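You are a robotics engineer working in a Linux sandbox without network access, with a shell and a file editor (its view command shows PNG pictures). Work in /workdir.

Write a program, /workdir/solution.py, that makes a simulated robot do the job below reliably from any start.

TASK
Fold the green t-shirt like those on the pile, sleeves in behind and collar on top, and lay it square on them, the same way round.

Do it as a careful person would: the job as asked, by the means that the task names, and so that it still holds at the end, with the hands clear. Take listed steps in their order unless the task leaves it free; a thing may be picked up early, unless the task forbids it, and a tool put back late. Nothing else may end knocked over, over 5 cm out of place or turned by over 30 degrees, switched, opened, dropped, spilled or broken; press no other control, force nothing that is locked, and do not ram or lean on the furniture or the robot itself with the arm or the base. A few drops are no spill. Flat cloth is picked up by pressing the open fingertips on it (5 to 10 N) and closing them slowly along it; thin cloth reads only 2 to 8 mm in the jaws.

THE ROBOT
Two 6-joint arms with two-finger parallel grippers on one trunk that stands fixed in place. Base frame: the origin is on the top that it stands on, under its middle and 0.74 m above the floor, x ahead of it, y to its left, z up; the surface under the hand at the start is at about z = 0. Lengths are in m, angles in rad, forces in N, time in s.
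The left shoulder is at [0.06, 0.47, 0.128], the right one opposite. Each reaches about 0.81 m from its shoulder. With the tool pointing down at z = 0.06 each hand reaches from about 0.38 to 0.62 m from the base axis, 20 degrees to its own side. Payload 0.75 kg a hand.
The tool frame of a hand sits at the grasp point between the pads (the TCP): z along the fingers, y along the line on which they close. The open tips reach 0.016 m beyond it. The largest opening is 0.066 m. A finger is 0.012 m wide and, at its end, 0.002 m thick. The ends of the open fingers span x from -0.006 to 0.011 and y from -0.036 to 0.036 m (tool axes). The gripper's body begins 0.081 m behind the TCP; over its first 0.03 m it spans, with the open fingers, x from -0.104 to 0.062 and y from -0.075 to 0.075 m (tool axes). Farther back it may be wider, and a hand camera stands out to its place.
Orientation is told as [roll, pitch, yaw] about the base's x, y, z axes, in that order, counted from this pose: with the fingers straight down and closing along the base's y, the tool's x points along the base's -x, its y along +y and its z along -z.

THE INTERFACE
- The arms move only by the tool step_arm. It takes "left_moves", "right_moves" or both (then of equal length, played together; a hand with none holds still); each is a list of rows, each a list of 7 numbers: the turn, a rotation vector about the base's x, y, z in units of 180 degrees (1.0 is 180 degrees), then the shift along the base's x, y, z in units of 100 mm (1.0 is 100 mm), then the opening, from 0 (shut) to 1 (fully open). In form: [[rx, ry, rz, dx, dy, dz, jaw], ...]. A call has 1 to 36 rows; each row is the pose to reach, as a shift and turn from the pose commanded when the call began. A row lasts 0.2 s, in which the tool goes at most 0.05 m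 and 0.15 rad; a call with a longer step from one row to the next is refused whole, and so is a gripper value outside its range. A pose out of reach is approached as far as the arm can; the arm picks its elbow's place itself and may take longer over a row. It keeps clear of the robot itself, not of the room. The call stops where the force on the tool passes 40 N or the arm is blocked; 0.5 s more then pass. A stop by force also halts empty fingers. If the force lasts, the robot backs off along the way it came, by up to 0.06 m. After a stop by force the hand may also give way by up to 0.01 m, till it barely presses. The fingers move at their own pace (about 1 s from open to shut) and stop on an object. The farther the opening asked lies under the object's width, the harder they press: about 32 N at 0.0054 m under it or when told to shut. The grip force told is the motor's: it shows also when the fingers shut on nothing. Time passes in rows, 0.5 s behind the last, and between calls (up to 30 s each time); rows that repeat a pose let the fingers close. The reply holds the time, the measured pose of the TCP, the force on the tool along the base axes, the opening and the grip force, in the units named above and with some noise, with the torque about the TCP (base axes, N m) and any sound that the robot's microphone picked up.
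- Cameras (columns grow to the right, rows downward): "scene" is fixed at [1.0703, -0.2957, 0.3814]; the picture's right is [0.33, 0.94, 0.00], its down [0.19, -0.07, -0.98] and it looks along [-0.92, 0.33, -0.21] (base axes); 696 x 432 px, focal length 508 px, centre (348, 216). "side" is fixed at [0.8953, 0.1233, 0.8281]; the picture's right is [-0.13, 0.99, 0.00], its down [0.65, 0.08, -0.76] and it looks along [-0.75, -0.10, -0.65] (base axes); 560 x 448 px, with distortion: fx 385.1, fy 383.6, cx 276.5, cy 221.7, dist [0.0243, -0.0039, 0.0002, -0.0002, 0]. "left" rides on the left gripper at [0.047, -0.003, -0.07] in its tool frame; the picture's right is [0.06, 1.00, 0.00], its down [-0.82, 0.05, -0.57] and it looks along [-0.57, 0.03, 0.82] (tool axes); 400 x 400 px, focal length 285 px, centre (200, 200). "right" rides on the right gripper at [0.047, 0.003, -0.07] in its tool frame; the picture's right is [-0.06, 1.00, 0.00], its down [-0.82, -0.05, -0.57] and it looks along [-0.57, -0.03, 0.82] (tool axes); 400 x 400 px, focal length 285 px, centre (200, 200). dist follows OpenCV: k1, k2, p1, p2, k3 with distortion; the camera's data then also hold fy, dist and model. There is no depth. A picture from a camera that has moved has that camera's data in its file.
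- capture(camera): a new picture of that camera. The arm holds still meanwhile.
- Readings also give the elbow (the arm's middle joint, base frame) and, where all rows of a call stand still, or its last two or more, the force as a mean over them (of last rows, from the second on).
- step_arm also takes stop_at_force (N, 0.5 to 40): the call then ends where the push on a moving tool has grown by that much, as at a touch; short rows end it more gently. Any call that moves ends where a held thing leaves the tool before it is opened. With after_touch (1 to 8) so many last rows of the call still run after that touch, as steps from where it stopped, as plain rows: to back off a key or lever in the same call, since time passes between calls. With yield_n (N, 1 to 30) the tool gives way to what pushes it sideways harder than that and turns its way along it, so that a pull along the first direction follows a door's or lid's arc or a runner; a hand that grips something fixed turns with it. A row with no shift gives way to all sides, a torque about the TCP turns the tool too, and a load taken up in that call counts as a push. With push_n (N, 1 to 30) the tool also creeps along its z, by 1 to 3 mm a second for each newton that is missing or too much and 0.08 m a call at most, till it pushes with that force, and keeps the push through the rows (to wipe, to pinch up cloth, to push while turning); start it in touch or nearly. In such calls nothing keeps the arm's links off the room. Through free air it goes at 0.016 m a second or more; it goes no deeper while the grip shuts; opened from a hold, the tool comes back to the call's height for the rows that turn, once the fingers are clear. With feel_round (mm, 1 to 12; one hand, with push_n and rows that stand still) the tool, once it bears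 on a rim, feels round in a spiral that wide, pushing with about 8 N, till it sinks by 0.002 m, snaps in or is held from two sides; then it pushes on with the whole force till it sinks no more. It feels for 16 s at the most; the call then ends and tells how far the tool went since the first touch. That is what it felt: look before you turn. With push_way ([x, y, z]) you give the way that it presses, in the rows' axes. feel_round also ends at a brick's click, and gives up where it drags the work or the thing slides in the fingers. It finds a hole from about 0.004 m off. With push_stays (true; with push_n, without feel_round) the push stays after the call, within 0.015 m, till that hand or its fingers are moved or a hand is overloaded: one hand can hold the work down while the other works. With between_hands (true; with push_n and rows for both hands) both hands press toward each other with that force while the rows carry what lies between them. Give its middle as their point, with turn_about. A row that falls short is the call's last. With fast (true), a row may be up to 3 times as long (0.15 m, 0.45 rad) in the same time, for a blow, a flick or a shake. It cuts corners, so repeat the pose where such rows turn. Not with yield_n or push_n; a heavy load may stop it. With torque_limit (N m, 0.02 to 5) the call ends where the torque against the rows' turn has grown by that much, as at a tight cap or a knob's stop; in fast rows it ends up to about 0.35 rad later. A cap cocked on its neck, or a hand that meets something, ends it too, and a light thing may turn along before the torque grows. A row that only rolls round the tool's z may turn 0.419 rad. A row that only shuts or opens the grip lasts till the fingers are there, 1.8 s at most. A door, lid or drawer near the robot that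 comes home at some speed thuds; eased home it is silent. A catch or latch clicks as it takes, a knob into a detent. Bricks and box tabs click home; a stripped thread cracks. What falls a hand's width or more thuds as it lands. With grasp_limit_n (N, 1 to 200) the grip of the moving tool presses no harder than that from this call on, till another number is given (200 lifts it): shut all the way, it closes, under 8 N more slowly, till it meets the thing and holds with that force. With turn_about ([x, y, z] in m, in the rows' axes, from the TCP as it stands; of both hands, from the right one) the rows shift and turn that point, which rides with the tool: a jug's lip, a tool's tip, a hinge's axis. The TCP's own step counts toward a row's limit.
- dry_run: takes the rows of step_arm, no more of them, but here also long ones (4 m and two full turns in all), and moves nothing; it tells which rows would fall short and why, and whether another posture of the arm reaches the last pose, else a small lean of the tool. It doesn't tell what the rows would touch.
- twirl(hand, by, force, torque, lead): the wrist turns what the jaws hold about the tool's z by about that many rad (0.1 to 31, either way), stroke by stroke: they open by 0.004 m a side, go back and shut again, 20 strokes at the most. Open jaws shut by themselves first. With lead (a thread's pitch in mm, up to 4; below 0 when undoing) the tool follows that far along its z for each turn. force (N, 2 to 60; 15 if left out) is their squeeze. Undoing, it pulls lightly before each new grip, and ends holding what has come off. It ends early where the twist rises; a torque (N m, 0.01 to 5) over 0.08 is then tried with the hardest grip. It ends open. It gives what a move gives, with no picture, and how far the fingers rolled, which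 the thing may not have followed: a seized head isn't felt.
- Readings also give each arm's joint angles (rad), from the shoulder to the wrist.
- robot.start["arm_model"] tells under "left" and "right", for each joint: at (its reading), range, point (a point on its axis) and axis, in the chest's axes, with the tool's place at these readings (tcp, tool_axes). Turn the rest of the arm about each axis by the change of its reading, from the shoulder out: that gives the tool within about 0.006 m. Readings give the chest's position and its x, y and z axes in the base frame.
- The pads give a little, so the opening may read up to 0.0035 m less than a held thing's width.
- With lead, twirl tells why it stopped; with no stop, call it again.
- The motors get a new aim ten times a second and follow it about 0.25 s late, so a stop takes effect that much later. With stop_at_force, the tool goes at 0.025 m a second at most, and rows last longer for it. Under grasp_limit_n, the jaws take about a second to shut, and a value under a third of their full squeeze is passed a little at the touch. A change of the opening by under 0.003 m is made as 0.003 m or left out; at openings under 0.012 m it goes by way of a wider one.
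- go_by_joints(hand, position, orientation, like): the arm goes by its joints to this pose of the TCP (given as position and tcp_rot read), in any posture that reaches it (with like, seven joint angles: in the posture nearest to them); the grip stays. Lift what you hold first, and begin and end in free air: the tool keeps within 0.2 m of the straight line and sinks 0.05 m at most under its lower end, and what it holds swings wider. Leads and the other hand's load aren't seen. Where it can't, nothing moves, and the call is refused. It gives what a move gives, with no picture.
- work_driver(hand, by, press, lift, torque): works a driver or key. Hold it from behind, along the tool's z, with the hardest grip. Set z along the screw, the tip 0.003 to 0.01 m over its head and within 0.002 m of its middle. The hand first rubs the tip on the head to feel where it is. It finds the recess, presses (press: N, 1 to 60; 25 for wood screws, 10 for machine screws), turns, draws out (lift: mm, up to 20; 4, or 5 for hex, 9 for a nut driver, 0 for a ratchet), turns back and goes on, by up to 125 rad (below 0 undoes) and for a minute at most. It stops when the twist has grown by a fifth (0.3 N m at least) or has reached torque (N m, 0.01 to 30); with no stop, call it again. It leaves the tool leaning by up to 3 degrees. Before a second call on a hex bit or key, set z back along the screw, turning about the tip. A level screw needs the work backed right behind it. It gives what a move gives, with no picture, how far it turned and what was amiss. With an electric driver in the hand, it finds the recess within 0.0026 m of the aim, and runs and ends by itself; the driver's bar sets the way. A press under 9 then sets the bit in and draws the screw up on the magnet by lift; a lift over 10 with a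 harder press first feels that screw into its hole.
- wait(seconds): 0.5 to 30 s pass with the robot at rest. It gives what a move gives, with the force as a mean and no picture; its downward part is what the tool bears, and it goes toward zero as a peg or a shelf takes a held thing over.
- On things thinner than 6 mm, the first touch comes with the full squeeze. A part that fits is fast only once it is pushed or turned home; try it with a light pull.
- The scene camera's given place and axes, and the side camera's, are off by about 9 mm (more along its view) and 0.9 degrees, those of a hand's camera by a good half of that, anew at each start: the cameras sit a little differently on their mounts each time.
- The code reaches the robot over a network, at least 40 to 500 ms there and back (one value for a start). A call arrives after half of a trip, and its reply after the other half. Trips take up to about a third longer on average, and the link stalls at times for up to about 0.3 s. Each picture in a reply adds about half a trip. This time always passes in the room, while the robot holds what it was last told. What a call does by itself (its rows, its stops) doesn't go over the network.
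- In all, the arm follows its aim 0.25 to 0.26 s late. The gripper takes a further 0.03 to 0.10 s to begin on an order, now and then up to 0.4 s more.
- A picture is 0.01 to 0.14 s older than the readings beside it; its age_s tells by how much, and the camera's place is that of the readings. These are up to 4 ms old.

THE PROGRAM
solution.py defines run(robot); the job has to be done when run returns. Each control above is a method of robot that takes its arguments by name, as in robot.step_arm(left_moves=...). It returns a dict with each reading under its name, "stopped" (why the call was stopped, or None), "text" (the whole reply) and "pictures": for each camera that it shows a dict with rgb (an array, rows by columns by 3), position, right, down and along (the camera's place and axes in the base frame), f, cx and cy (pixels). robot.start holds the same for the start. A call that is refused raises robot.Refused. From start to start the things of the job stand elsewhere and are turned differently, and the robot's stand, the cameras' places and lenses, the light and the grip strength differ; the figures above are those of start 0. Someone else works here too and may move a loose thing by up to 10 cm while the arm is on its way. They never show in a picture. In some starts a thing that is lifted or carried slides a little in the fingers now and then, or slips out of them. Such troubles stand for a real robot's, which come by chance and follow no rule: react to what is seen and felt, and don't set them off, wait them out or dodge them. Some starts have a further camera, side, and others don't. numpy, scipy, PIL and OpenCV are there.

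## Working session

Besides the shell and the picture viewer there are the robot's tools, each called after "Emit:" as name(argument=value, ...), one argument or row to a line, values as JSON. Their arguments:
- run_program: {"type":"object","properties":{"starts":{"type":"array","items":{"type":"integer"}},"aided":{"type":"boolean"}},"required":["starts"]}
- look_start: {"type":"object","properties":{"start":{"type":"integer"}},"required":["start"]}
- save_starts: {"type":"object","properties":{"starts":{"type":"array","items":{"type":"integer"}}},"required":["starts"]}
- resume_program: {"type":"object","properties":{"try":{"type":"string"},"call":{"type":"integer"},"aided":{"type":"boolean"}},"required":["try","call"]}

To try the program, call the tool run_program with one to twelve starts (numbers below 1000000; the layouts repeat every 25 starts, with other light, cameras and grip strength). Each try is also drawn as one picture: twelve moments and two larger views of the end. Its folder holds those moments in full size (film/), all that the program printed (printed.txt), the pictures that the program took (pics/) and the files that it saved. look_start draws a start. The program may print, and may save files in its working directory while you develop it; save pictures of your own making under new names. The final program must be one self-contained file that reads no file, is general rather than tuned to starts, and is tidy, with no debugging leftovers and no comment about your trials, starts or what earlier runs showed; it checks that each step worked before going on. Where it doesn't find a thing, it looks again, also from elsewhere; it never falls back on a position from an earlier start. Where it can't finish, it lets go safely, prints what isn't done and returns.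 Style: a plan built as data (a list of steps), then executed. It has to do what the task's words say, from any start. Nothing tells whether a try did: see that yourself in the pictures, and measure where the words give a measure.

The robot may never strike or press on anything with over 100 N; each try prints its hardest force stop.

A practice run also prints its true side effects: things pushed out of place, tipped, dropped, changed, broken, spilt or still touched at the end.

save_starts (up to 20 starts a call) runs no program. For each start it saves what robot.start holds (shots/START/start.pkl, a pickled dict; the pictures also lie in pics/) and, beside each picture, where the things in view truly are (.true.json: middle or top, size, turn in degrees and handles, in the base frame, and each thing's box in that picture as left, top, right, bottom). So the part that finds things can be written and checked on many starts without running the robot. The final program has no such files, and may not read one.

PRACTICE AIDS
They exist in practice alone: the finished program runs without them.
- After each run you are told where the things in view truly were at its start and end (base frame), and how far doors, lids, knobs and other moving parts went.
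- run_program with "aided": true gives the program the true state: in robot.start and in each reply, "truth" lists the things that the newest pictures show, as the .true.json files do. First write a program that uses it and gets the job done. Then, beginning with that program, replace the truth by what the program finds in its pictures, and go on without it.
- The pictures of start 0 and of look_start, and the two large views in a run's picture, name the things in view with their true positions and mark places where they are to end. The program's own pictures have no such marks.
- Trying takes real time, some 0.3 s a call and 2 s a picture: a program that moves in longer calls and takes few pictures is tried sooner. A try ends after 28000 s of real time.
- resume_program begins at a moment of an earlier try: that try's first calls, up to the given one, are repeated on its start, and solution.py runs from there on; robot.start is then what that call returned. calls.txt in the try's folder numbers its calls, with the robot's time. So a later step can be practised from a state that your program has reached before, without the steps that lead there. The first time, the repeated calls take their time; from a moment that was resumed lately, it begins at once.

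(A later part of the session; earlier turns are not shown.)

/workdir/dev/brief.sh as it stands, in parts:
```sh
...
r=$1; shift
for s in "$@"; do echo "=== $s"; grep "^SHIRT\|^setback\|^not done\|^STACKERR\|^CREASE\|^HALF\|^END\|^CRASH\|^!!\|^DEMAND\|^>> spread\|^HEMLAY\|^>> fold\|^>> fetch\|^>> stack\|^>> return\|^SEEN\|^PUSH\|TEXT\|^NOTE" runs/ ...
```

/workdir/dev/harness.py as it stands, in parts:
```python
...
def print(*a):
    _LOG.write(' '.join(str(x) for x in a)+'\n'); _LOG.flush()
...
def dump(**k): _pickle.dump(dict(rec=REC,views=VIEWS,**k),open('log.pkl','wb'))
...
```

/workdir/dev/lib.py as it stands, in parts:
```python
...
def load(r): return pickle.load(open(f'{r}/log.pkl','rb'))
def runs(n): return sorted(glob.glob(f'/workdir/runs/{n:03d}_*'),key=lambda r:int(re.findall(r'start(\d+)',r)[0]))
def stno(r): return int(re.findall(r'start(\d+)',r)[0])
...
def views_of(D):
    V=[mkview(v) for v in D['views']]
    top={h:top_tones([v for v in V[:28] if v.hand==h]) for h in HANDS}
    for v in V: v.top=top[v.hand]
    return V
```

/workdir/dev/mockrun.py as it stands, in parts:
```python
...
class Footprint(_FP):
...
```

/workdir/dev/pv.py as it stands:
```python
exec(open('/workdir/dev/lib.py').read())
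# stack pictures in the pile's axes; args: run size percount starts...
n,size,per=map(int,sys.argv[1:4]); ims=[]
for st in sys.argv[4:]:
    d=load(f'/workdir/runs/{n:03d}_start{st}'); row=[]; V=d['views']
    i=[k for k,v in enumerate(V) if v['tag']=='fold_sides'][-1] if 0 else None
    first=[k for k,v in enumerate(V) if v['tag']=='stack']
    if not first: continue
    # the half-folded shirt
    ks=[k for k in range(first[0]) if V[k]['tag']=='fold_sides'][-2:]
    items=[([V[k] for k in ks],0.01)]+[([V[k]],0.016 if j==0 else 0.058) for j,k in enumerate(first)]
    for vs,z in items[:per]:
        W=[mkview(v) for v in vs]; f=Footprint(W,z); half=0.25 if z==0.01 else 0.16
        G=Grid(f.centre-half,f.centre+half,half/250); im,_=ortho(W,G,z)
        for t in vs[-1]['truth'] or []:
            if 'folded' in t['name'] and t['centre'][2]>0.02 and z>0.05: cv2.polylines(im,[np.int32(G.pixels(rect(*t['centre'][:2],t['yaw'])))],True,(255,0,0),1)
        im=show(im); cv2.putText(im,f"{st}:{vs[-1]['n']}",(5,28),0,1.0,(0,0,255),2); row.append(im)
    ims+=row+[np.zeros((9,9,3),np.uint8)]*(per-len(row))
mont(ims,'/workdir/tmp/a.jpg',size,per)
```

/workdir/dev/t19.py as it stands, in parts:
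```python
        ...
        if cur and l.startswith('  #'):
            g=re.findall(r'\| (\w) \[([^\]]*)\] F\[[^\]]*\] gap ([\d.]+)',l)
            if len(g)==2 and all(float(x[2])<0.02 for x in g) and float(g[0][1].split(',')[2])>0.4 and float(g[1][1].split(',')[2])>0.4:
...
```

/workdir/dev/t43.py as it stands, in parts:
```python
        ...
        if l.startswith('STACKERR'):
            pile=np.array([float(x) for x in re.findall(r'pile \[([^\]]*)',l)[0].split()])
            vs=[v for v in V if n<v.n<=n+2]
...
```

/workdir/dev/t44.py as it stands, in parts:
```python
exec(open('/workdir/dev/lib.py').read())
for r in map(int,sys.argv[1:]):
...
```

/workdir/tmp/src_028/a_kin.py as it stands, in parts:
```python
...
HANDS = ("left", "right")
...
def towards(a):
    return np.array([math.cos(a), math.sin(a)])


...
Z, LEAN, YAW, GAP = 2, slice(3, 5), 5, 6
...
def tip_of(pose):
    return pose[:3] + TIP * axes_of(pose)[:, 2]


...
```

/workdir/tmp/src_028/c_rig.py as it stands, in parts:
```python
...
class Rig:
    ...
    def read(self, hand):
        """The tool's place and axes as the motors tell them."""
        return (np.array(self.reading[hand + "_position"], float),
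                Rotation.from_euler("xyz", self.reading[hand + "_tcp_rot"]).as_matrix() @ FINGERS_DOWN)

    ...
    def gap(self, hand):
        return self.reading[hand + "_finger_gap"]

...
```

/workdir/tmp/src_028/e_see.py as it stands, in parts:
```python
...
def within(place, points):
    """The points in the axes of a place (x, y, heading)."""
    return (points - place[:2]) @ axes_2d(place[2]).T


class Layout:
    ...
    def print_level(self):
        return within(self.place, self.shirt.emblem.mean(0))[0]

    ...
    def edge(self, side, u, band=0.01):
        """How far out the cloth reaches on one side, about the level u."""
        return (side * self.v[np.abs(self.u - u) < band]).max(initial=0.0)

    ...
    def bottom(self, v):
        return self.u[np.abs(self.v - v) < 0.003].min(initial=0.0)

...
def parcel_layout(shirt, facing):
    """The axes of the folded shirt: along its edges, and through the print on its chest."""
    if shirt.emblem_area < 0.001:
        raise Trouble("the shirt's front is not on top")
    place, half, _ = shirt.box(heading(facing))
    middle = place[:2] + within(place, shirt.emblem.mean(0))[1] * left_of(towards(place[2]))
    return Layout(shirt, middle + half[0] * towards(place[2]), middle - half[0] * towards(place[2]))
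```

View /workdir/tmp/a.jpg

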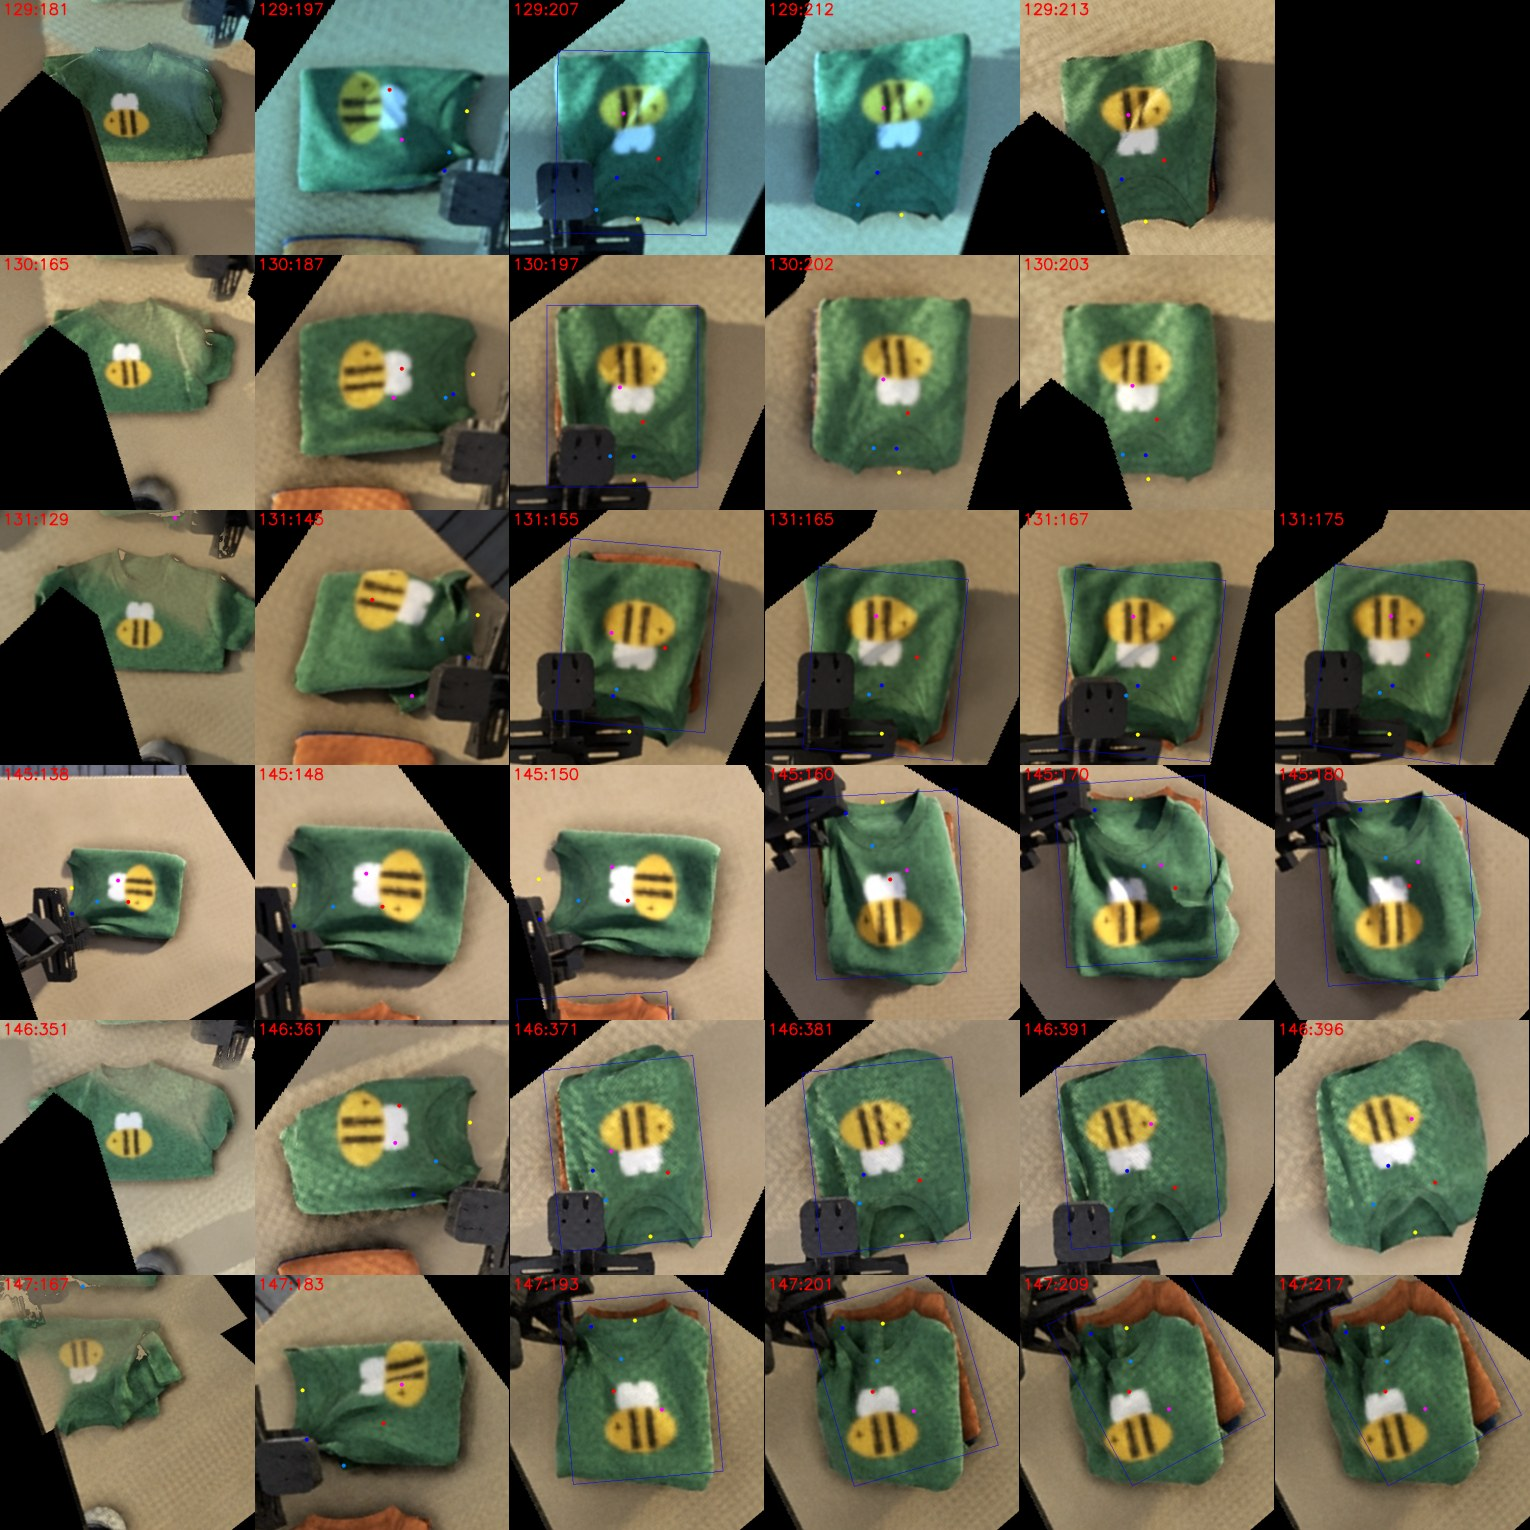

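```bash
cd /workdir && python dev/pv.py 28 255 6 148 149 153 157 158 162; awk '/^>> stack/{f=1} /^setback/{f=0} f' runs/028_start147/log.txt | grep -v "fast\|TRUTH" | sed 's/np.float64//g' | head -64 | cut -c1-200
```

```text
>> stack
       off(mm) r [ 6.  3. -9.] aim [ 0.459 -0.087  0.456  0.918  0.579  3.62   0.066]
>> parcel_layout [0. 1.]
PARCEL L 0.209 [0.601 0.095 1.588] box (array([ 0.565, -0.01 ,  1.588]), array([0.105, 0.075]), (0.008590324014098497)) edges [0.106 0.036 0.115 0.04 ] bee [-0.14  0.  ]
>> pinch_crease 0.0
       off(mm) r [-5. -1.  8.] aim [ 0.513 -0.105  0.053  0.011  0.47   1.547  0.048]
  #185 [2310s t=431.8] rows=3 {} | r [0.5011, -0.1155, 0.0204] F[1.0, -0.1, 1.4] gap 0.0479
       off(mm) r [-4. -0.  5.] aim [ 0.513 -0.105  0.022  0.011  0.47   1.547  0.048]
  #186 [2336s t=434.5] rows=5 {'push_n': 7} | r [0.5057, -0.1138, 0.015] F[-1.3, -1.7, 8.0] gap 0.0057
       off(mm) r [ 0.  1. -0.] aim [ 0.513 -0.105  0.022  0.011  0.47   1.547  0.   ]
CREASE gaps 0.0038 0.0057 width 0.154 spin -1.46 {'left': (0.47), 'right': (0.47)}
  #187 [2403s t=441.9] rows=32 {} | l [0.3821, 0.0615, 0.3954] F[-0.7, -2.2, -0.5] gap 0.0038 | r [0.218, 0.0217, 0.4033] F[1.7, -5.9, -6.2] gap 0.0053
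       off(mm) l [  2.  -7. -16.] aim [ 0.383  0.076  0.417 -0.042 -0.858 -3.025  0.   ] r [  3.   3. -13.] aim [0.208 0.029 0.417 0.706 0.51  0.082 0.   ]
  #188 [2464s t=448.0] rows=25 {} | l [0.3746, 0.0819, 0.0598] F[4.1, -6.4, 6.2] gap 0.0038 | r [0.2121, 0.0684, 0.0695] F[-1.3, 1.9, 6.3] gap 0.0053
       off(mm) l [-6. -9. -9.] aim [ 0.387  0.095  0.076 -0.44  -0.342 -3.025  0.   ] r [ -0.   1. -11.] aim [ 0.207  0.077  0.076  0.516 -0.178  0.082  0.   ]
  #189 [2478s t=449.5] rows=1 {} | r [0.2106, 0.0692, 0.0675] F[-0.2, 2.5, 1.0] gap 0.0353
       off(mm) r [ -2.   2. -13.] aim [ 0.207  0.077  0.076  0.516 -0.178  0.082  0.035]
  #190 [2491s t=451.1] rows=3 {} | r [0.208, 0.102, 0.0662] F[1.0, 9.1, -0.3] gap 0.0353
       off(mm) r [ -2.  -0. -28.] aim [0.203 0.112 0.091 0.564 0.016 0.082 0.035]
  #191 [2512s t=452.6] rows=3 {} | r [0.2101, 0.1039, 0.162] F[0.7, 0.9, -1.6] gap 0.0353
       off(mm) r [  0.   2. -31.] aim [0.203 0.112 0.19  0.602 0.171 0.082 0.035]
       off(mm) r [ 2. 11. -9.] aim [ 0.318 -0.012  0.449  0.635  0.596  3.863  0.066]
>> parcel_layout [0.996 0.092]
PARCEL L 0.208 [ 0.408 -0.002 -0.022] box (array([ 0.304,  0.008, -0.022]), array([0.104, 0.093]), (0.013021726468237432)) edges [0.093 0.081 0.104 0.09 ] bee [-0.141  0.   ]
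>> lies_square 0.016
STACKERR False 0.016 [-20. -20.  -1.  18.  15.  15.  -1.  -8.] bee [-0.055  0.001] beyond 0.022 pile [0.321 0.006 0.092]
   SLABS [([0.321, 0.002, 0.031], -85.0), ([0.316, 0.0, 0.01], -85.0)]
>> pinch_crease 0.042
       off(mm) r [-3. -3.  8.] aim [0.221 0.1   0.097 0.182 0.097 3.017 0.034]
  #195 [2580s t=461.2] rows=3 {} | r [0.2249, 0.0858, 0.0657] F[0.9, 4.6, 4.0] gap 0.0342
       off(mm) r [-3. -3.  1.] aim [0.221 0.1   0.066 0.182 0.097 3.017 0.034]
  #196 [2650s t=467.9] rows=5 {'push_n': 7} | r [0.2293, 0.0919, 0.0242] F[-1.8, 0.8, 5.5] gap 0.0
       off(mm) r [  1.   3. -40.] aim [0.221 0.1   0.066 0.182 0.097 3.017 0.   ]
!! pinch_crease Miss('the fingers shut on nothing')
  #197 [2669s t=469.3] rows=1 {} | r [0.2323, 0.0907, 0.0224] F[-1.0, 2.2, 4.7] gap 0.0296
       off(mm) r [ 3. -1. -2.] aim [0.223 0.103 0.025 0.189 0.099 3.026 0.03 ]
  #198 [2679s t=470.4] rows=1 {} | r [0.2324, 0.0877, 0.026] F[-1.0, -4.1, -0.1] gap 0.0296
       off(mm) r [  3.  -4. -13.] aim [0.223 0.103 0.04  0.189 0.099 3.026 0.03 ]
  #199 [2695s t=472.3] rows=4 {} | r [0.2371, 0.0896, 0.1587] F[0.4, 0.3, -2.0] gap 0.03
       off(mm) r [  8.  -2. -29.] aim [0.223 0.103 0.19  0.227 0.234 3.026 0.03 ]
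       off(mm) r [ 7.  5. -6.] aim [ 0.318 -0.012  0.449  0.635  0.596  3.863  0.066]
>> parcel_layout [0.996 0.092]
PARCEL L 0.204 [0.409 0.019 0.005] box (array([0.307, 0.008, 0.005]), array([0.102, 0.087]), (0.010821194796187747)) edges [0.077 0.093 0.066 0.102] bee [-0.144 -0.   ]
>> lies_square 0.018
STACKERR False 0.018 [-25. -25.  -5.  15.  -8.  -8. -13.  -8.] bee [-0.055  0.018] beyond 0.015 pile [0.321 0.006 0.092]
   SLABS [([0.337, -0.005, 0.031], -74.0), ([0.327, -0.006, 0.01], -77.0)]
>> pinch_crease 0.042
       off(mm) r [ 2. -5.  8.] aim [0.232 0.079 0.097 0.15  0.006 3.183 0.034]
  #203 [2753s t=479.2] rows=3 {} | r [0.2389, 0.0647, 0.0721] F[0.8, 1.2, 1.1] gap 0.0334
       off(mm) r [ 1. -3.  7.] aim [0.232 0.079 0.066 0.15  0.006 3.183 0.034]
  #204 [2804s t=485.2] rows=5 {'push_n': 7} | r [0.2421, 0.068, 0.0296] F[-0.7, 3.1, 6.4] gap 0.0
       off(mm) r [  4.   1. -36.] aim [0.232 0.079 0.066 0.15  0.006 3.183 0.   ]
!! pinch_crease Miss('the fingers shut on nothing')
  #205 [2819s t=486.8] rows=1 {} | r [0.2447, 0.0664, 0.0256] F[-0.5, 6.7, 6.5] gap 0.0296
       off(mm) r [ 3. -2. -4.] aim [0.236 0.079 0.03  0.159 0.024 3.187 0.03 ]
  #206 [2829s t=487.9] rows=1 {} | r [0.2448, 0.0611, 0.0272] F[0.0, -0.2, 1.1] gap 0.0296
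       off(mm) r [  3.  -7. -18.] aim [0.236 0.079 0.045 0.159 0.024 3.187 0.03 ]
  #207 [2841s t=489.6] rows=4 {} | r [0.2503, 0.0635, 0.1586] F[-0.3, 1.2, -2.4] gap 0.03
       off(mm) r [  9.  -5. -30.] aim [0.236 0.079 0.19  0.199 0.147 3.187 0.03 ]
       off(mm) r [  9.   7. -14.] aim [ 0.318 -0.012  0.449  0.635  0.596  3.863  0.066]
>> parcel_layout [0.996 0.092]
PARCEL L 0.202 [0.413 0.031 0.127] box (array([0.315, 0.003, 0.127]), array([0.101, 0.086]), (0.0112998869250054)) edges [0.073 0.098 0.067 0.103] bee [-0.144  0.   ]
>> lies_square 0.02
STACKERR False 0.02 [-20. -20. -13.  -1. -17. -17. -13.  -3.] bee [-0.05   0.011] beyond 0.007 pile [0.321 0.006 0.092]
```

View /workdir/tmp/a.jpg

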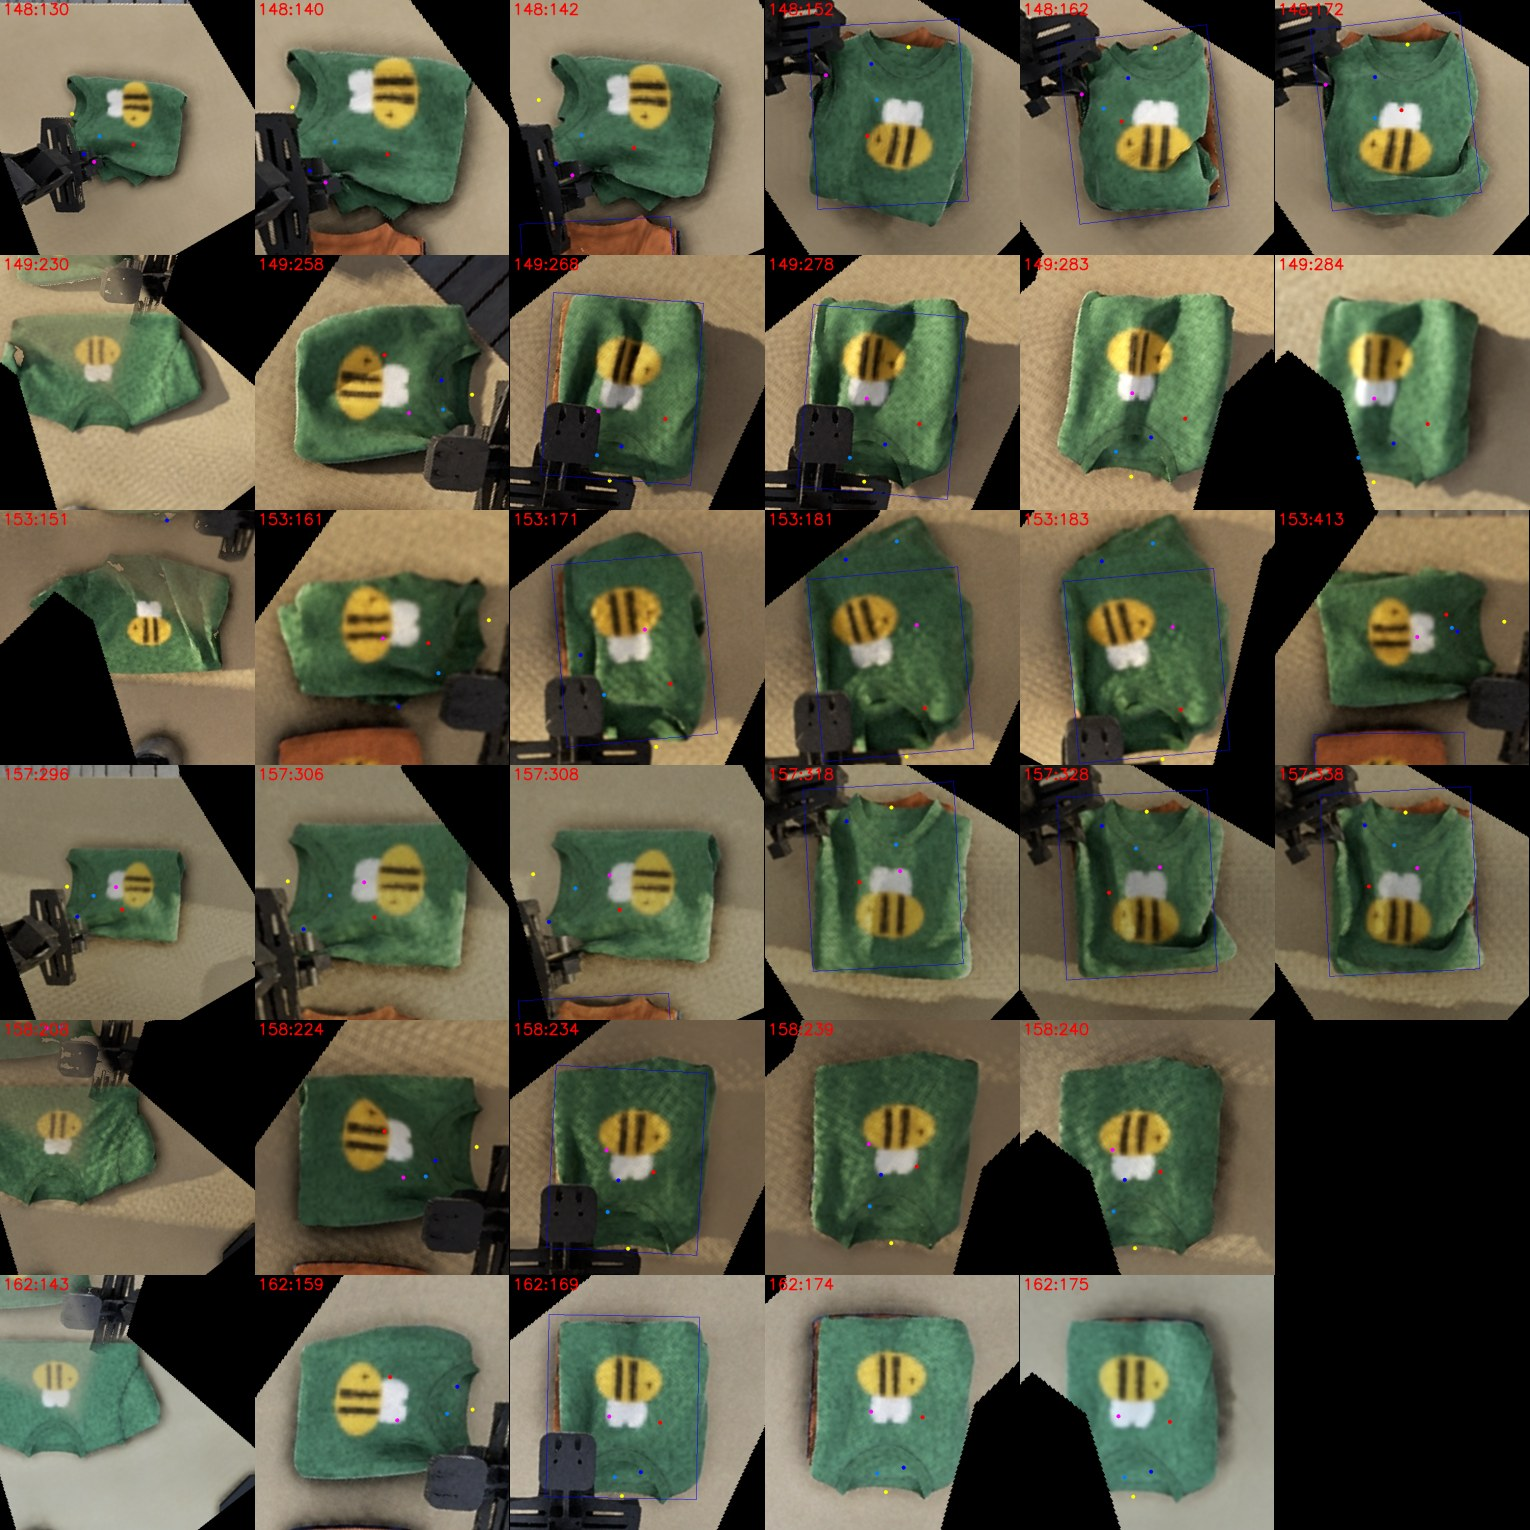

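```bash
cd /workdir && cat > dev/t45.py <<'E'
exec(open('/workdir/dev/lib.py').read())
rows=[]
def edge_line(f,lay,side):
    vs=np.arange(-0.06,0.061,0.005); c=(lay.v.max()+lay.v.min())/2
    us=np.array([lay.bottom(c+v) for v in vs]); k=np.polyfit(vs,us,1); return k[0]*side,np.abs(us-np.polyval(k,vs)).max()
for r in map(int,sys.argv[1:]):
  for d in runs(r):
    D=load(d); V=views_of(D); R={e['n']:e for e in D['rec']}; L=open(d+'/log.txt').read().split('\n'); n=0; k=0; park=None
    floor={h:np.median([z for e in D['rec'] if 'push_n' in e.get('args',{}) and 'where' in e and h in e['aim'] for z in [tip_of(e['where'][h])[2]] if z<0.02] or [0])-0.0035 for h in HANDS}
    for i,l in enumerate(L):
        m=re.match(r'  #(\d+)',l)
        if m: n=int(m[1])
        if l.startswith('>> stack'): k=0
        if l.startswith('HALF'): half=l
        if l.startswith('PARCEL'): lastp=(n,l)
        if l.startswith('CREASE'): crease=(n,l,lastp if 'lastp' in dir() else None); laid=True
        if l.startswith('STACKERR') and laid:
            laid=False; k+=1
            pile=np.array([float(x) for x in re.findall(r'pile \[([^\]]*)',l)[0].split()]); side=1 if abs(pile[2])<1.5 else -1
            E=np.array([float(x) for x in re.findall(r'\[([^\]]*)\]',l)[0].split()]); bee=np.array([float(x) for x in re.findall(r'\[([^\]]*)\]',l)[1].split()])
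            cn,cl,(pn,pl)=crease; place=np.array([float(x) for x in re.findall(r'\[([^\]]*)\]',pl)[0].split()])
            vs=[v for v in V if pn-2<v.n<=pn+2 and v.tag=='stack'] if 0 else [v for v in V if pn-2<v.n<=pn+2]
            f=Footprint(vs,0.016 if k==1 else 0.058); lay=parcel_layout(f,towards(place[2]))
            ch,lh=HANDS if side>0 else HANDS[::-1]
            W=R[cn]['where']; ct=within(lay.place,tip_of(W[ch])[:2])*[1,side]; lt=within(lay.place,tip_of(W[lh])[:2])*[1,side]
            gap=R[cn-1]['aim'][lh][GAP]; slope,bend=edge_line(f,lay,side)
            hang=R[cn+1]['where']; dz=(tip_of(hang[ch])[2]-floor[ch])-(tip_of(hang[lh])[2]-floor[lh])
            fin=R[cn+2]['where']; cf=within(pile,tip_of(fin[ch])[:2])*[1,side]; lf=within(pile,tip_of(fin[lh])[:2])*[1,side]
            row=dict(run=r,st=stno(d),k=k,side=side,E=E,bee=bee*[1,side],ct=ct,lt=lt,gap=gap,slope=slope,bend=bend,dz=dz,cf=cf,lf=lf,L=lay.length,beeu=lay.print_level(),half=half,
                     edges=[lay.edge(s*side,u) for s in (1,-1) for u in (-0.08,0.03-lay.length)],bottom=lay.bottom(lt[1]*side-side*0.02),grip=R[cn][lh+'_finger_gap'])
            rows.append(row)
            if k==1: print(r,stno(d),side,E,'ct',(ct*1000).round(0),'lt',(lt*1000).round(0),'gap %.0f slope %.2f bend %.0f dz %.0f'%(gap*1000,slope,bend*1000,dz*1000),'cf',(cf*1000).round(0),'lf',(lf*1000).round(0),'bee',(row['bee']*1000).round(0),flush=True)
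pickle.dump(rows,open('/workdir/tmp/lays.pkl','wb'))
E
python dev/t45.py 26 27 28 2>&1 | cut -c1-220
```

```text
26 100 -1 [12. 12. -5.  3. -4. -4.  8. 19.] ct [-30.  81.] lt [-218.   83.] gap 48 slope -0.04 bend 2 dz 7 cf [81. 70.] lf [-98.  74.] bee [-8.  2.]
26 102 1 [-17. -17.   2.  20.  11.  11.   4.  -7.] ct [-43.  78.] lt [-197.   78.] gap 48 slope 0.07 bend 2 dz -1 cf [61. 75.] lf [-103.   80.] bee [-44.  16.]
26 103 -1 [-15. -15.  -3.  13.  -4.  -4.  12.  14.] ct [-40.  77.] lt [-197.   79.] gap 48 slope 0.06 bend 2 dz 8 cf [61. 75.] lf [-94.  71.] bee [-53.  12.]
26 104 -1 [  5.   5.  -9. -11. -10. -10.   3.  19.] ct [-35.  78.] lt [-208.   85.] gap 48 slope -0.03 bend 2 dz 9 cf [78. 75.] lf [-92.  69.] bee [-30.   1.]
26 107 1 [-21. -21.  -3.  11.   0.   0.  15.   6.] ct [-25.  84.] lt [-191.   76.] gap 48 slope -0.04 bend 3 dz 2 cf [69. 75.] lf [-99.  79.] bee [-54.  11.]
26 109 -1 [ 1.  1. -2.  9.  3.  3.  1. 10.] ct [-34.  91.] lt [-208.   91.] gap 48 slope 0.04 bend 1 dz 2 cf [84. 79.] lf [-98.  75.] bee [-37.   5.]
26 111 -1 [ -3.  -3.  -7. -10.   2.   2.  10.  13.] ct [-28.  68.] lt [-204.   78.] gap 48 slope -0.01 bend 1 dz 8 cf [84. 77.] lf [-95.  77.] bee [-34.  19.]
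26 113 1 [-4. -4.  5. 16.  6.  6. 14.  2.] ct [-47.  82.] lt [-213.   72.] gap 48 slope -0.05 bend 4 dz 0 cf [65. 77.] lf [-105.   80.] bee [-47.  16.]
26 114 1 [-24. -24.   3.  25.   4.   4.   3.  -5.] ct [-36.  78.] lt [-188.   74.] gap 48 slope 0.11 bend 3 dz -0 cf [55. 77.] lf [-104.   80.] bee [-52.  17.]
26 115 1 [-19. -19.  -1.  16.   2.   2.  -1. -21.] ct [-39.  83.] lt [-193.   78.] gap 48 slope 0.05 bend 3 dz 1 cf [57. 80.] lf [-103.   78.] bee [-45.  10.]
26 118 1 [-8. -8.  0. 12.  1.  1. 15.  5.] ct [-42.  73.] lt [-205.   68.] gap 48 slope -0.02 bend 1 dz 2 cf [65. 76.] lf [-105.   78.] bee [-43.  17.]
27 126 -1 [ 4.  4. -3. 13.  8.  8. -6.  3.] ct [-50.  98.] lt [-216.   88.] gap 48 slope -0.05 bend 2 dz 10 cf [71. 72.] lf [-96.  69.] bee [-37.  -1.]
27 127 1 [  2.   2.   4.   9.   6.   6.   5. -11.] ct [-42.  86.] lt [-208.   92.] gap 43 slope 0.02 bend 3 dz -7 cf [67. 76.] lf [-105.   78.] bee [-35.   9.]
27 130 -1 [ 15.  15.   0.  35.  -2.  -2.  -8. -25.] ct [-30.  84.] lt [-247.   80.] gap 34 slope 0.02 bend 6 dz 3 cf [121.  78.] lf [-102.   73.] bee [12. -7.]
27 131 -1 [ 15.  15.  -9. -23. -15. -15. -14. -11.] ct [-42.  70.] lt [-208.   86.] gap 34 slope -0.03 bend 2 dz -0 cf [63. 72.] lf [-97.  71.] bee [-28.   1.]
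27 132 1 [ 33.  33.  21.  50.  -9.  -9.  -2. -24.] ct [-43.  80.] lt [-238.   88.] gap 44 slope 0.22 bend 16 dz -7 cf [85. 73.] lf [-117.   80.] bee [-4. -6.]
27 135 -1 [ 23.  23.  13.  39. -13. -13. -20.  -4.] ct [-42.  88.] lt [-238.   90.] gap 42 slope 0.01 bend 20 dz 9 cf [101.  74.] lf [-97.  67.] bee [  3. -11.]
27 138 1 [  3.   3.  -3.   7.  -2.  -2.  -2. -17.] ct [-56.  89.] lt [-213.   86.] gap 42 slope -0.06 bend 3 dz -1 cf [55. 73.] lf [-106.   76.] bee [-37.  -1.]
27 141 1 [  0.   0.  -8.   1. -11. -11.   4. -15.] ct [-46.  76.] lt [-198.   81.] gap 34 slope -0.03 bend 3 dz -6 cf [57. 70.] lf [-99.  79.] bee [-40.   6.]
27 142 -1 [-7. -7. -6.  6. -0. -0. -5.  6.] ct [-33.  87.] lt [-194.   92.] gap 44 slope -0.02 bend 3 dz 16 cf [67. 74.] lf [-94.  70.] bee [-41.  -1.]
27 144 1 [-1. -1. -4.  6. -8. -8. 15. -5.] ct [-30.  76.] lt [-198.   80.] gap 36 slope 0.04 bend 2 dz -1 cf [70. 73.] lf [-104.   76.] bee [-39.   3.]
28 129 -1 [-10. -10. -12.   9.   3.   3. -13.  -2.] ct [-39.  90.] lt [-202.   90.] gap 48 slope -0.02 bend 2 dz 13 cf [70. 76.] lf [-93.  68.] bee [-39.   4.]
28 130 -1 [ -0.  -0. -10. -13. -14. -14.   4.   9.] ct [-42.  83.] lt [-198.   90.] gap 38 slope -0.02 bend 1 dz 9 cf [68. 74.] lf [-92.  71.] bee [-30. -11.]
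28 131 -1 [ 18.  18. -25. -27.   3.   3. -26.  -7.] ct [-30.  80.] lt [-190.   88.] gap 48 slope -0.17 bend 2 dz -3 cf [52. 71.] lf [-93.  69.] bee [-15.  -1.]
28 145 1 [ -0.  -0.  -9.  10. -11. -11. -14.  -6.] ct [-33.  88.] lt [-196.   85.] gap 37 slope 0.02 bend 2 dz -2 cf [66. 75.] lf [-103.   77.] bee [-44.   3.]
28 146 -1 [  3.   3.  -1.  20. -19. -19.  -6.  -2.] ct [-56. 108.] lt [-217.   84.] gap 40 slope -0.06 bend 18 dz 7 cf [69. 72.] lf [-96.  71.] bee [-38. -16.]
28 147 1 [-20. -20.  -1.  18.  15.  15.  -1.  -8.] ct [-35.  85.] lt [-189.   92.] gap 48 slope 0.11 bend 2 dz -2 cf [60. 70.] lf [-100.   79.] bee [-55.   1.]
28 148 1 [-37. -37.  -1.  26.   6.   6.  11.  -5.] ct [-49. 114.] lt [-193.   91.] gap 48 slope 0.01 bend 3 dz 4 cf [56. 73.] lf [-92.  75.] bee [-42. -11.]
28 148 1 [  1.   1. -13.  -4.   5.   5.  -7. -13.] ct [-40.  96.] lt [-209.   90.] gap 48 slope -0.07 bend 3 dz -5 cf [78. 75.] lf [-97.  77.] bee [-38.   5.]
28 149 -1 [  6.   6. -11. -10. -17. -17.   1.   1.] ct [-48.  88.] lt [-216.   84.] gap 38 slope -0.10 bend 2 dz 6 cf [76. 74.] lf [-96.  70.] bee [-23.  -3.]
28 153 -1 [ 15.  15.   4.  -1. -16. -16.  -7. -12.] ct [-44.  79.] lt [-209.   87.] gap 34 slope 0.12 bend 19 dz 4 cf [67. 73.] lf [-98.  72.] bee [-37.   4.]
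28 157 1 [-24. -24.  -1.  12.   1.   1.  12.   3.] ct [-31.  93.] lt [-191.   89.] gap 48 slope 0.09 bend 2 dz -11 cf [64. 72.] lf [-102.   79.] bee [-45.  -5.]
28 158 -1 [ 4.  4. -4.  9. -3. -3.  1. 12.] ct [-38.  91.] lt [-205.   92.] gap 48 slope -0.02 bend 1 dz 5 cf [77. 74.] lf [-93.  69.] bee [-30.  -9.]
28 162 -1 [  4.   4. -14. -15. -18. -18.   6.  13.] ct [-37.  83.] lt [-206.   89.] gap 39 slope -0.09 bend 2 dz 10 cf [76. 72.] lf [-94.  72.] bee [-28.  -8.]
```

```bash
cd /workdir && cat > dev/t46.py <<'E'
import pickle,numpy as np,itertools
np.set_printoptions(precision=2,suppress=True,linewidth=200)
rows=pickle.load(open('/workdir/tmp/lays.pkl','rb'))
def feats(r):
    e=r['edges']
    return dict(side=r['side'],slope=r['slope']*100,dz=r['dz']*1e3,ctv=r['ct'][1]*1e3,ltv=r['lt'][1]*1e3,gap=r['gap']*1e3,ctu=r['ct'][0]*1e3,lhold=(r['lt'][0]-r['bottom'])*1e3,L=r['L']*1e3,
      cfu=r['cf'][0]*1e3,lfu=r['lf'][0]*1e3,cfv=r['cf'][1]*1e3,lfv=r['lf'][1]*1e3,heldlow=e[1]*1e3,farc=e[2]*1e3,farl=e[3]*1e3,beeu=r['beeu']*1e3,
      dv=(r['ct'][1]-r['lt'][1])*1e3, cpred=(r['cf'][0]-r['ct'][0])*1e3-114.5, lpred=-(r['lf'][0]*1e3-(r['lt'][0]-r['bottom'])*1e3)-114.5, bpred=(r['beeu']+(r['cf'][0]+r['lf'][0]-r['ct'][0]-r['lt'][0])/2)*1e3)
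def targets(r):
    E=r['E']; return dict(shear=E[3]-E[2],collar=E[0],lowh=E[2],lowf=E[3],held=E[4],farc=E[6],farl=E[7],farskew=E[6]-E[7],beeu=r['bee'][0]*1e3,beev=r['bee'][1]*1e3)
for name,S in (('first',[r for r in rows if r['k']==1 and r['bend']<0.01 and r['L']<0.245]),('second',[r for r in rows if r['k'] in(2,3) and r['bend']<0.01 and r['L']<0.245])):
    print(name,len(S)); F=[feats(r) for r in S]; T=[targets(r) for r in S]; names=list(F[0])
    for t in T[0]:
        y=np.array([x[t] for x in T]); out=[]
        for n in (1,2,3):
            best=[]
            for c in itertools.combinations(names,n):
                X=np.array([[f[k] for k in c] for f in F]); m=X.mean(0); X=np.c_[X-m,np.ones(len(y))]
                w=np.linalg.lstsq(X,y,rcond=None)[0]; H=X@np.linalg.pinv(X); loo=(y-X@w)/(1-np.diag(H)+1e-9)
                best.append((np.sqrt((loo**2).mean()),c,w[:-1]))
            b=min(best,key=lambda b:b[0]); out.append('%.1f %s %s'%(b[0],','.join(b[1]),b[2]))
        s=np.array([f['side'] for f in F])
        print(f'  {t:8s} mean {y[s>0].mean():5.1f}/{y[s<0].mean():5.1f} sd {y.std():.1f} | '+' | '.join(out))
    print({k:(round(np.mean([f[k] for f in F]),1),round(np.std([f[k] for f in F]),1)) for k in names}.__repr__().replace('np.float64',''))
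E
python dev/t46.py
```

```text
first 29
  shear    mean  14.3/  5.2 sd 9.1 | 7.0 dv [0.84] | 5.4 slope,dv [0.72 0.79] | 5.2 slope,dv,cpred [ 0.64  0.81 -0.15]
  collar   mean -11.3/  2.4 sd 12.7 | 9.6 slope [-1.41] | 7.3 slope,dv [-1.32 -0.87] | 5.4 slope,L,dv [-1.18  0.73 -0.9 ]
  lowh     mean  -2.0/ -8.6 sd 6.2 | 4.9 slope [0.7] | 4.4 slope,lpred [0.5 0.5] | 3.7 slope,cpred,lpred [0.59 0.22 0.54]
  lowf     mean  12.3/ -3.4 sd 13.4 | 10.1 slope [1.49] | 5.9 slope,dv [1.39 1.07] | 5.7 slope,lfu,dv [ 1.28 -0.38  1.04]
  held     mean   1.7/ -4.7 sd 8.4 | 5.8 gap [1.27] | 5.0 side,gap [3.08 1.26] | 4.5 gap,lfv,farl [ 1.14  1.01 -0.18]
  farc     mean   4.9/ -1.3 sd 9.9 | 8.1 farc [0.33] | 7.5 slope,farc [0.44 0.31] | 7.5 slope,lfv,farc [0.27 0.52 0.28]
  farl     mean  -6.5/  7.1 sd 10.7 | 8.7 cfu [0.8] | 7.1 farl,lpred [ 0.38 -1.52] | 6.9 gap,farl,lpred [ 0.59  0.39 -1.5 ]
  farskew  mean  11.3/ -8.4 sd 11.6 | 6.6 side [9.85] | 6.3 side,ctu [ 9.51 -0.33] | 6.1 ctu,L,lfv [-0.76 -0.4   2.32]
  beeu     mean -44.0/-30.9 sd 10.7 | 7.5 bpred [0.89] | 5.1 dv,bpred [-0.71  0.99] | 4.8 ctv,farc,bpred [-0.69 -0.17  1.13]
  beev     mean   6.5/  0.7 sd 8.4 | 5.7 ltv [-0.99] | 5.2 ltv,bpred [-0.83 -0.29] | 4.7 ltv,L,bpred [-0.75  0.39 -0.45]
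{'side': ((0.0), (1.0)), 'slope': ((-0.9), (6.2)), 'dz': ((2.5), (6.1)), 'ctv': ((84.4), (9.1)), 'ltv': ((84.4), (6.6)), 'gap': ((44.7), (5.0)), 'ctu': ((-38.5), (7.2)), 'lhold': ((14.2), (1.9)), 'L': ((216.1), (6.5)), 'cfu': ((67.4), (8.8)), 'lfu': ((-98.3), (4.6)), 'cfv': ((74.3), (2.5)), 'lfv': ((74.7), (3.9)), 'heldlow': ((100.9), (11.2)), 'farc': ((68.9), (19.8)), 'farl': ((69.1), (16.3)), 'beeu': ((-136.7), (7.4)), 'dv': ((-0.0), (7.5)), 'cpred': ((-8.6), (9.5)), 'lpred': ((-2.0), (5.3)), 'bpred': ((-32.0), (9.1))}
second 32
  shear    mean  12.7/ 16.6 sd 7.5 | 5.4 ltv [-0.46] | 4.1 slope,ltv [ 0.57 -0.47] | 3.8 slope,ltv,heldlow [ 0.57 -0.73  0.36]
  collar   mean -10.4/-16.3 sd 9.8 | 9.0 L [0.6] | 7.0 dv,cpred [-0.86  0.86] | 6.7 cfu,dv,cpred [-0.35 -0.83  1.24]
  lowh     mean  -5.8/  1.1 sd 7.4 | 4.7 lpred [0.67] | 4.5 side,lpred [-1.6   0.61] | 4.1 side,dz,lpred [-3.01  0.34  0.63]
  lowf     mean   6.9/ 17.7 sd 10.2 | 9.4 side [-5.38] | 8.2 ltv,lpred [-0.56  0.63] | 7.3 slope,ltv,lpred [ 0.66 -0.61  0.81]
  held     mean  -2.9/  1.0 sd 7.9 | 6.3 gap [0.76] | 5.1 ltv,heldlow [-1.18  1.25] | 4.9 ltv,lfu,heldlow [-1.16 -0.19  1.16]
  farc     mean   1.4/ -2.3 sd 7.2 | 6.5 dv [0.46] | 6.4 ctv,heldlow [ 0.54 -0.56] | 5.9 cfu,heldlow,farl [ 0.37 -0.4  -0.36]
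  farl     mean   4.5/  5.5 sd 9.6 | 9.2 lfu [0.52] | 8.9 ltv,lfu [-0.26  0.39] | 8.3 ltv,lfu,farc [-0.66  0.55 -0.39]
  farskew  mean  -3.1/ -7.8 sd 10.9 | 10.7 gap [-0.64] | 9.9 ltv,beeu [ 0.55 -0.82] | 9.3 ctv,lfu,beeu [ 0.58 -0.45 -0.76]
  beeu     mean -40.9/-50.1 sd 8.0 | 5.4 bpred [0.88] | 4.4 dv,bpred [-0.39  1.06] | 4.2 side,dv,bpred [ 1.71 -0.36  0.94]
  beev     mean  12.6/ 24.8 sd 12.0 | 5.2 ltv [-0.9] | 4.8 side,ltv [-2.49 -0.84] | 4.6 side,ltv,ctu [-2.94 -0.77  0.23]
{'side': ((0.2), (1.0)), 'slope': ((3.4), (5.9)), 'dz': ((2.9), (7.2)), 'ctv': ((74.3), (10.4)), 'ltv': ((69.1), (12.1)), 'gap': ((42.3), (6.9)), 'ctu': ((-41.1), (7.5)), 'lhold': ((16.6), (3.1)), 'L': ((216.8), (7.9)), 'cfu': ((65.4), (12.9)), 'lfu': ((-95.4), (7.7)), 'cfv': ((71.2), (24.4)), 'lfv': ((72.9), (25.9)), 'heldlow': ((80.0), (9.6)), 'farc': ((106.0), (16.3)), 'farl': ((110.0), (19.2)), 'beeu': ((-144.0), (7.6)), 'dv': ((5.2), (8.4)), 'cpred': ((-8.0), (9.4)), 'lpred': ((-2.6), (8.9)), 'bpred': ((-39.0), (7.1))}
```

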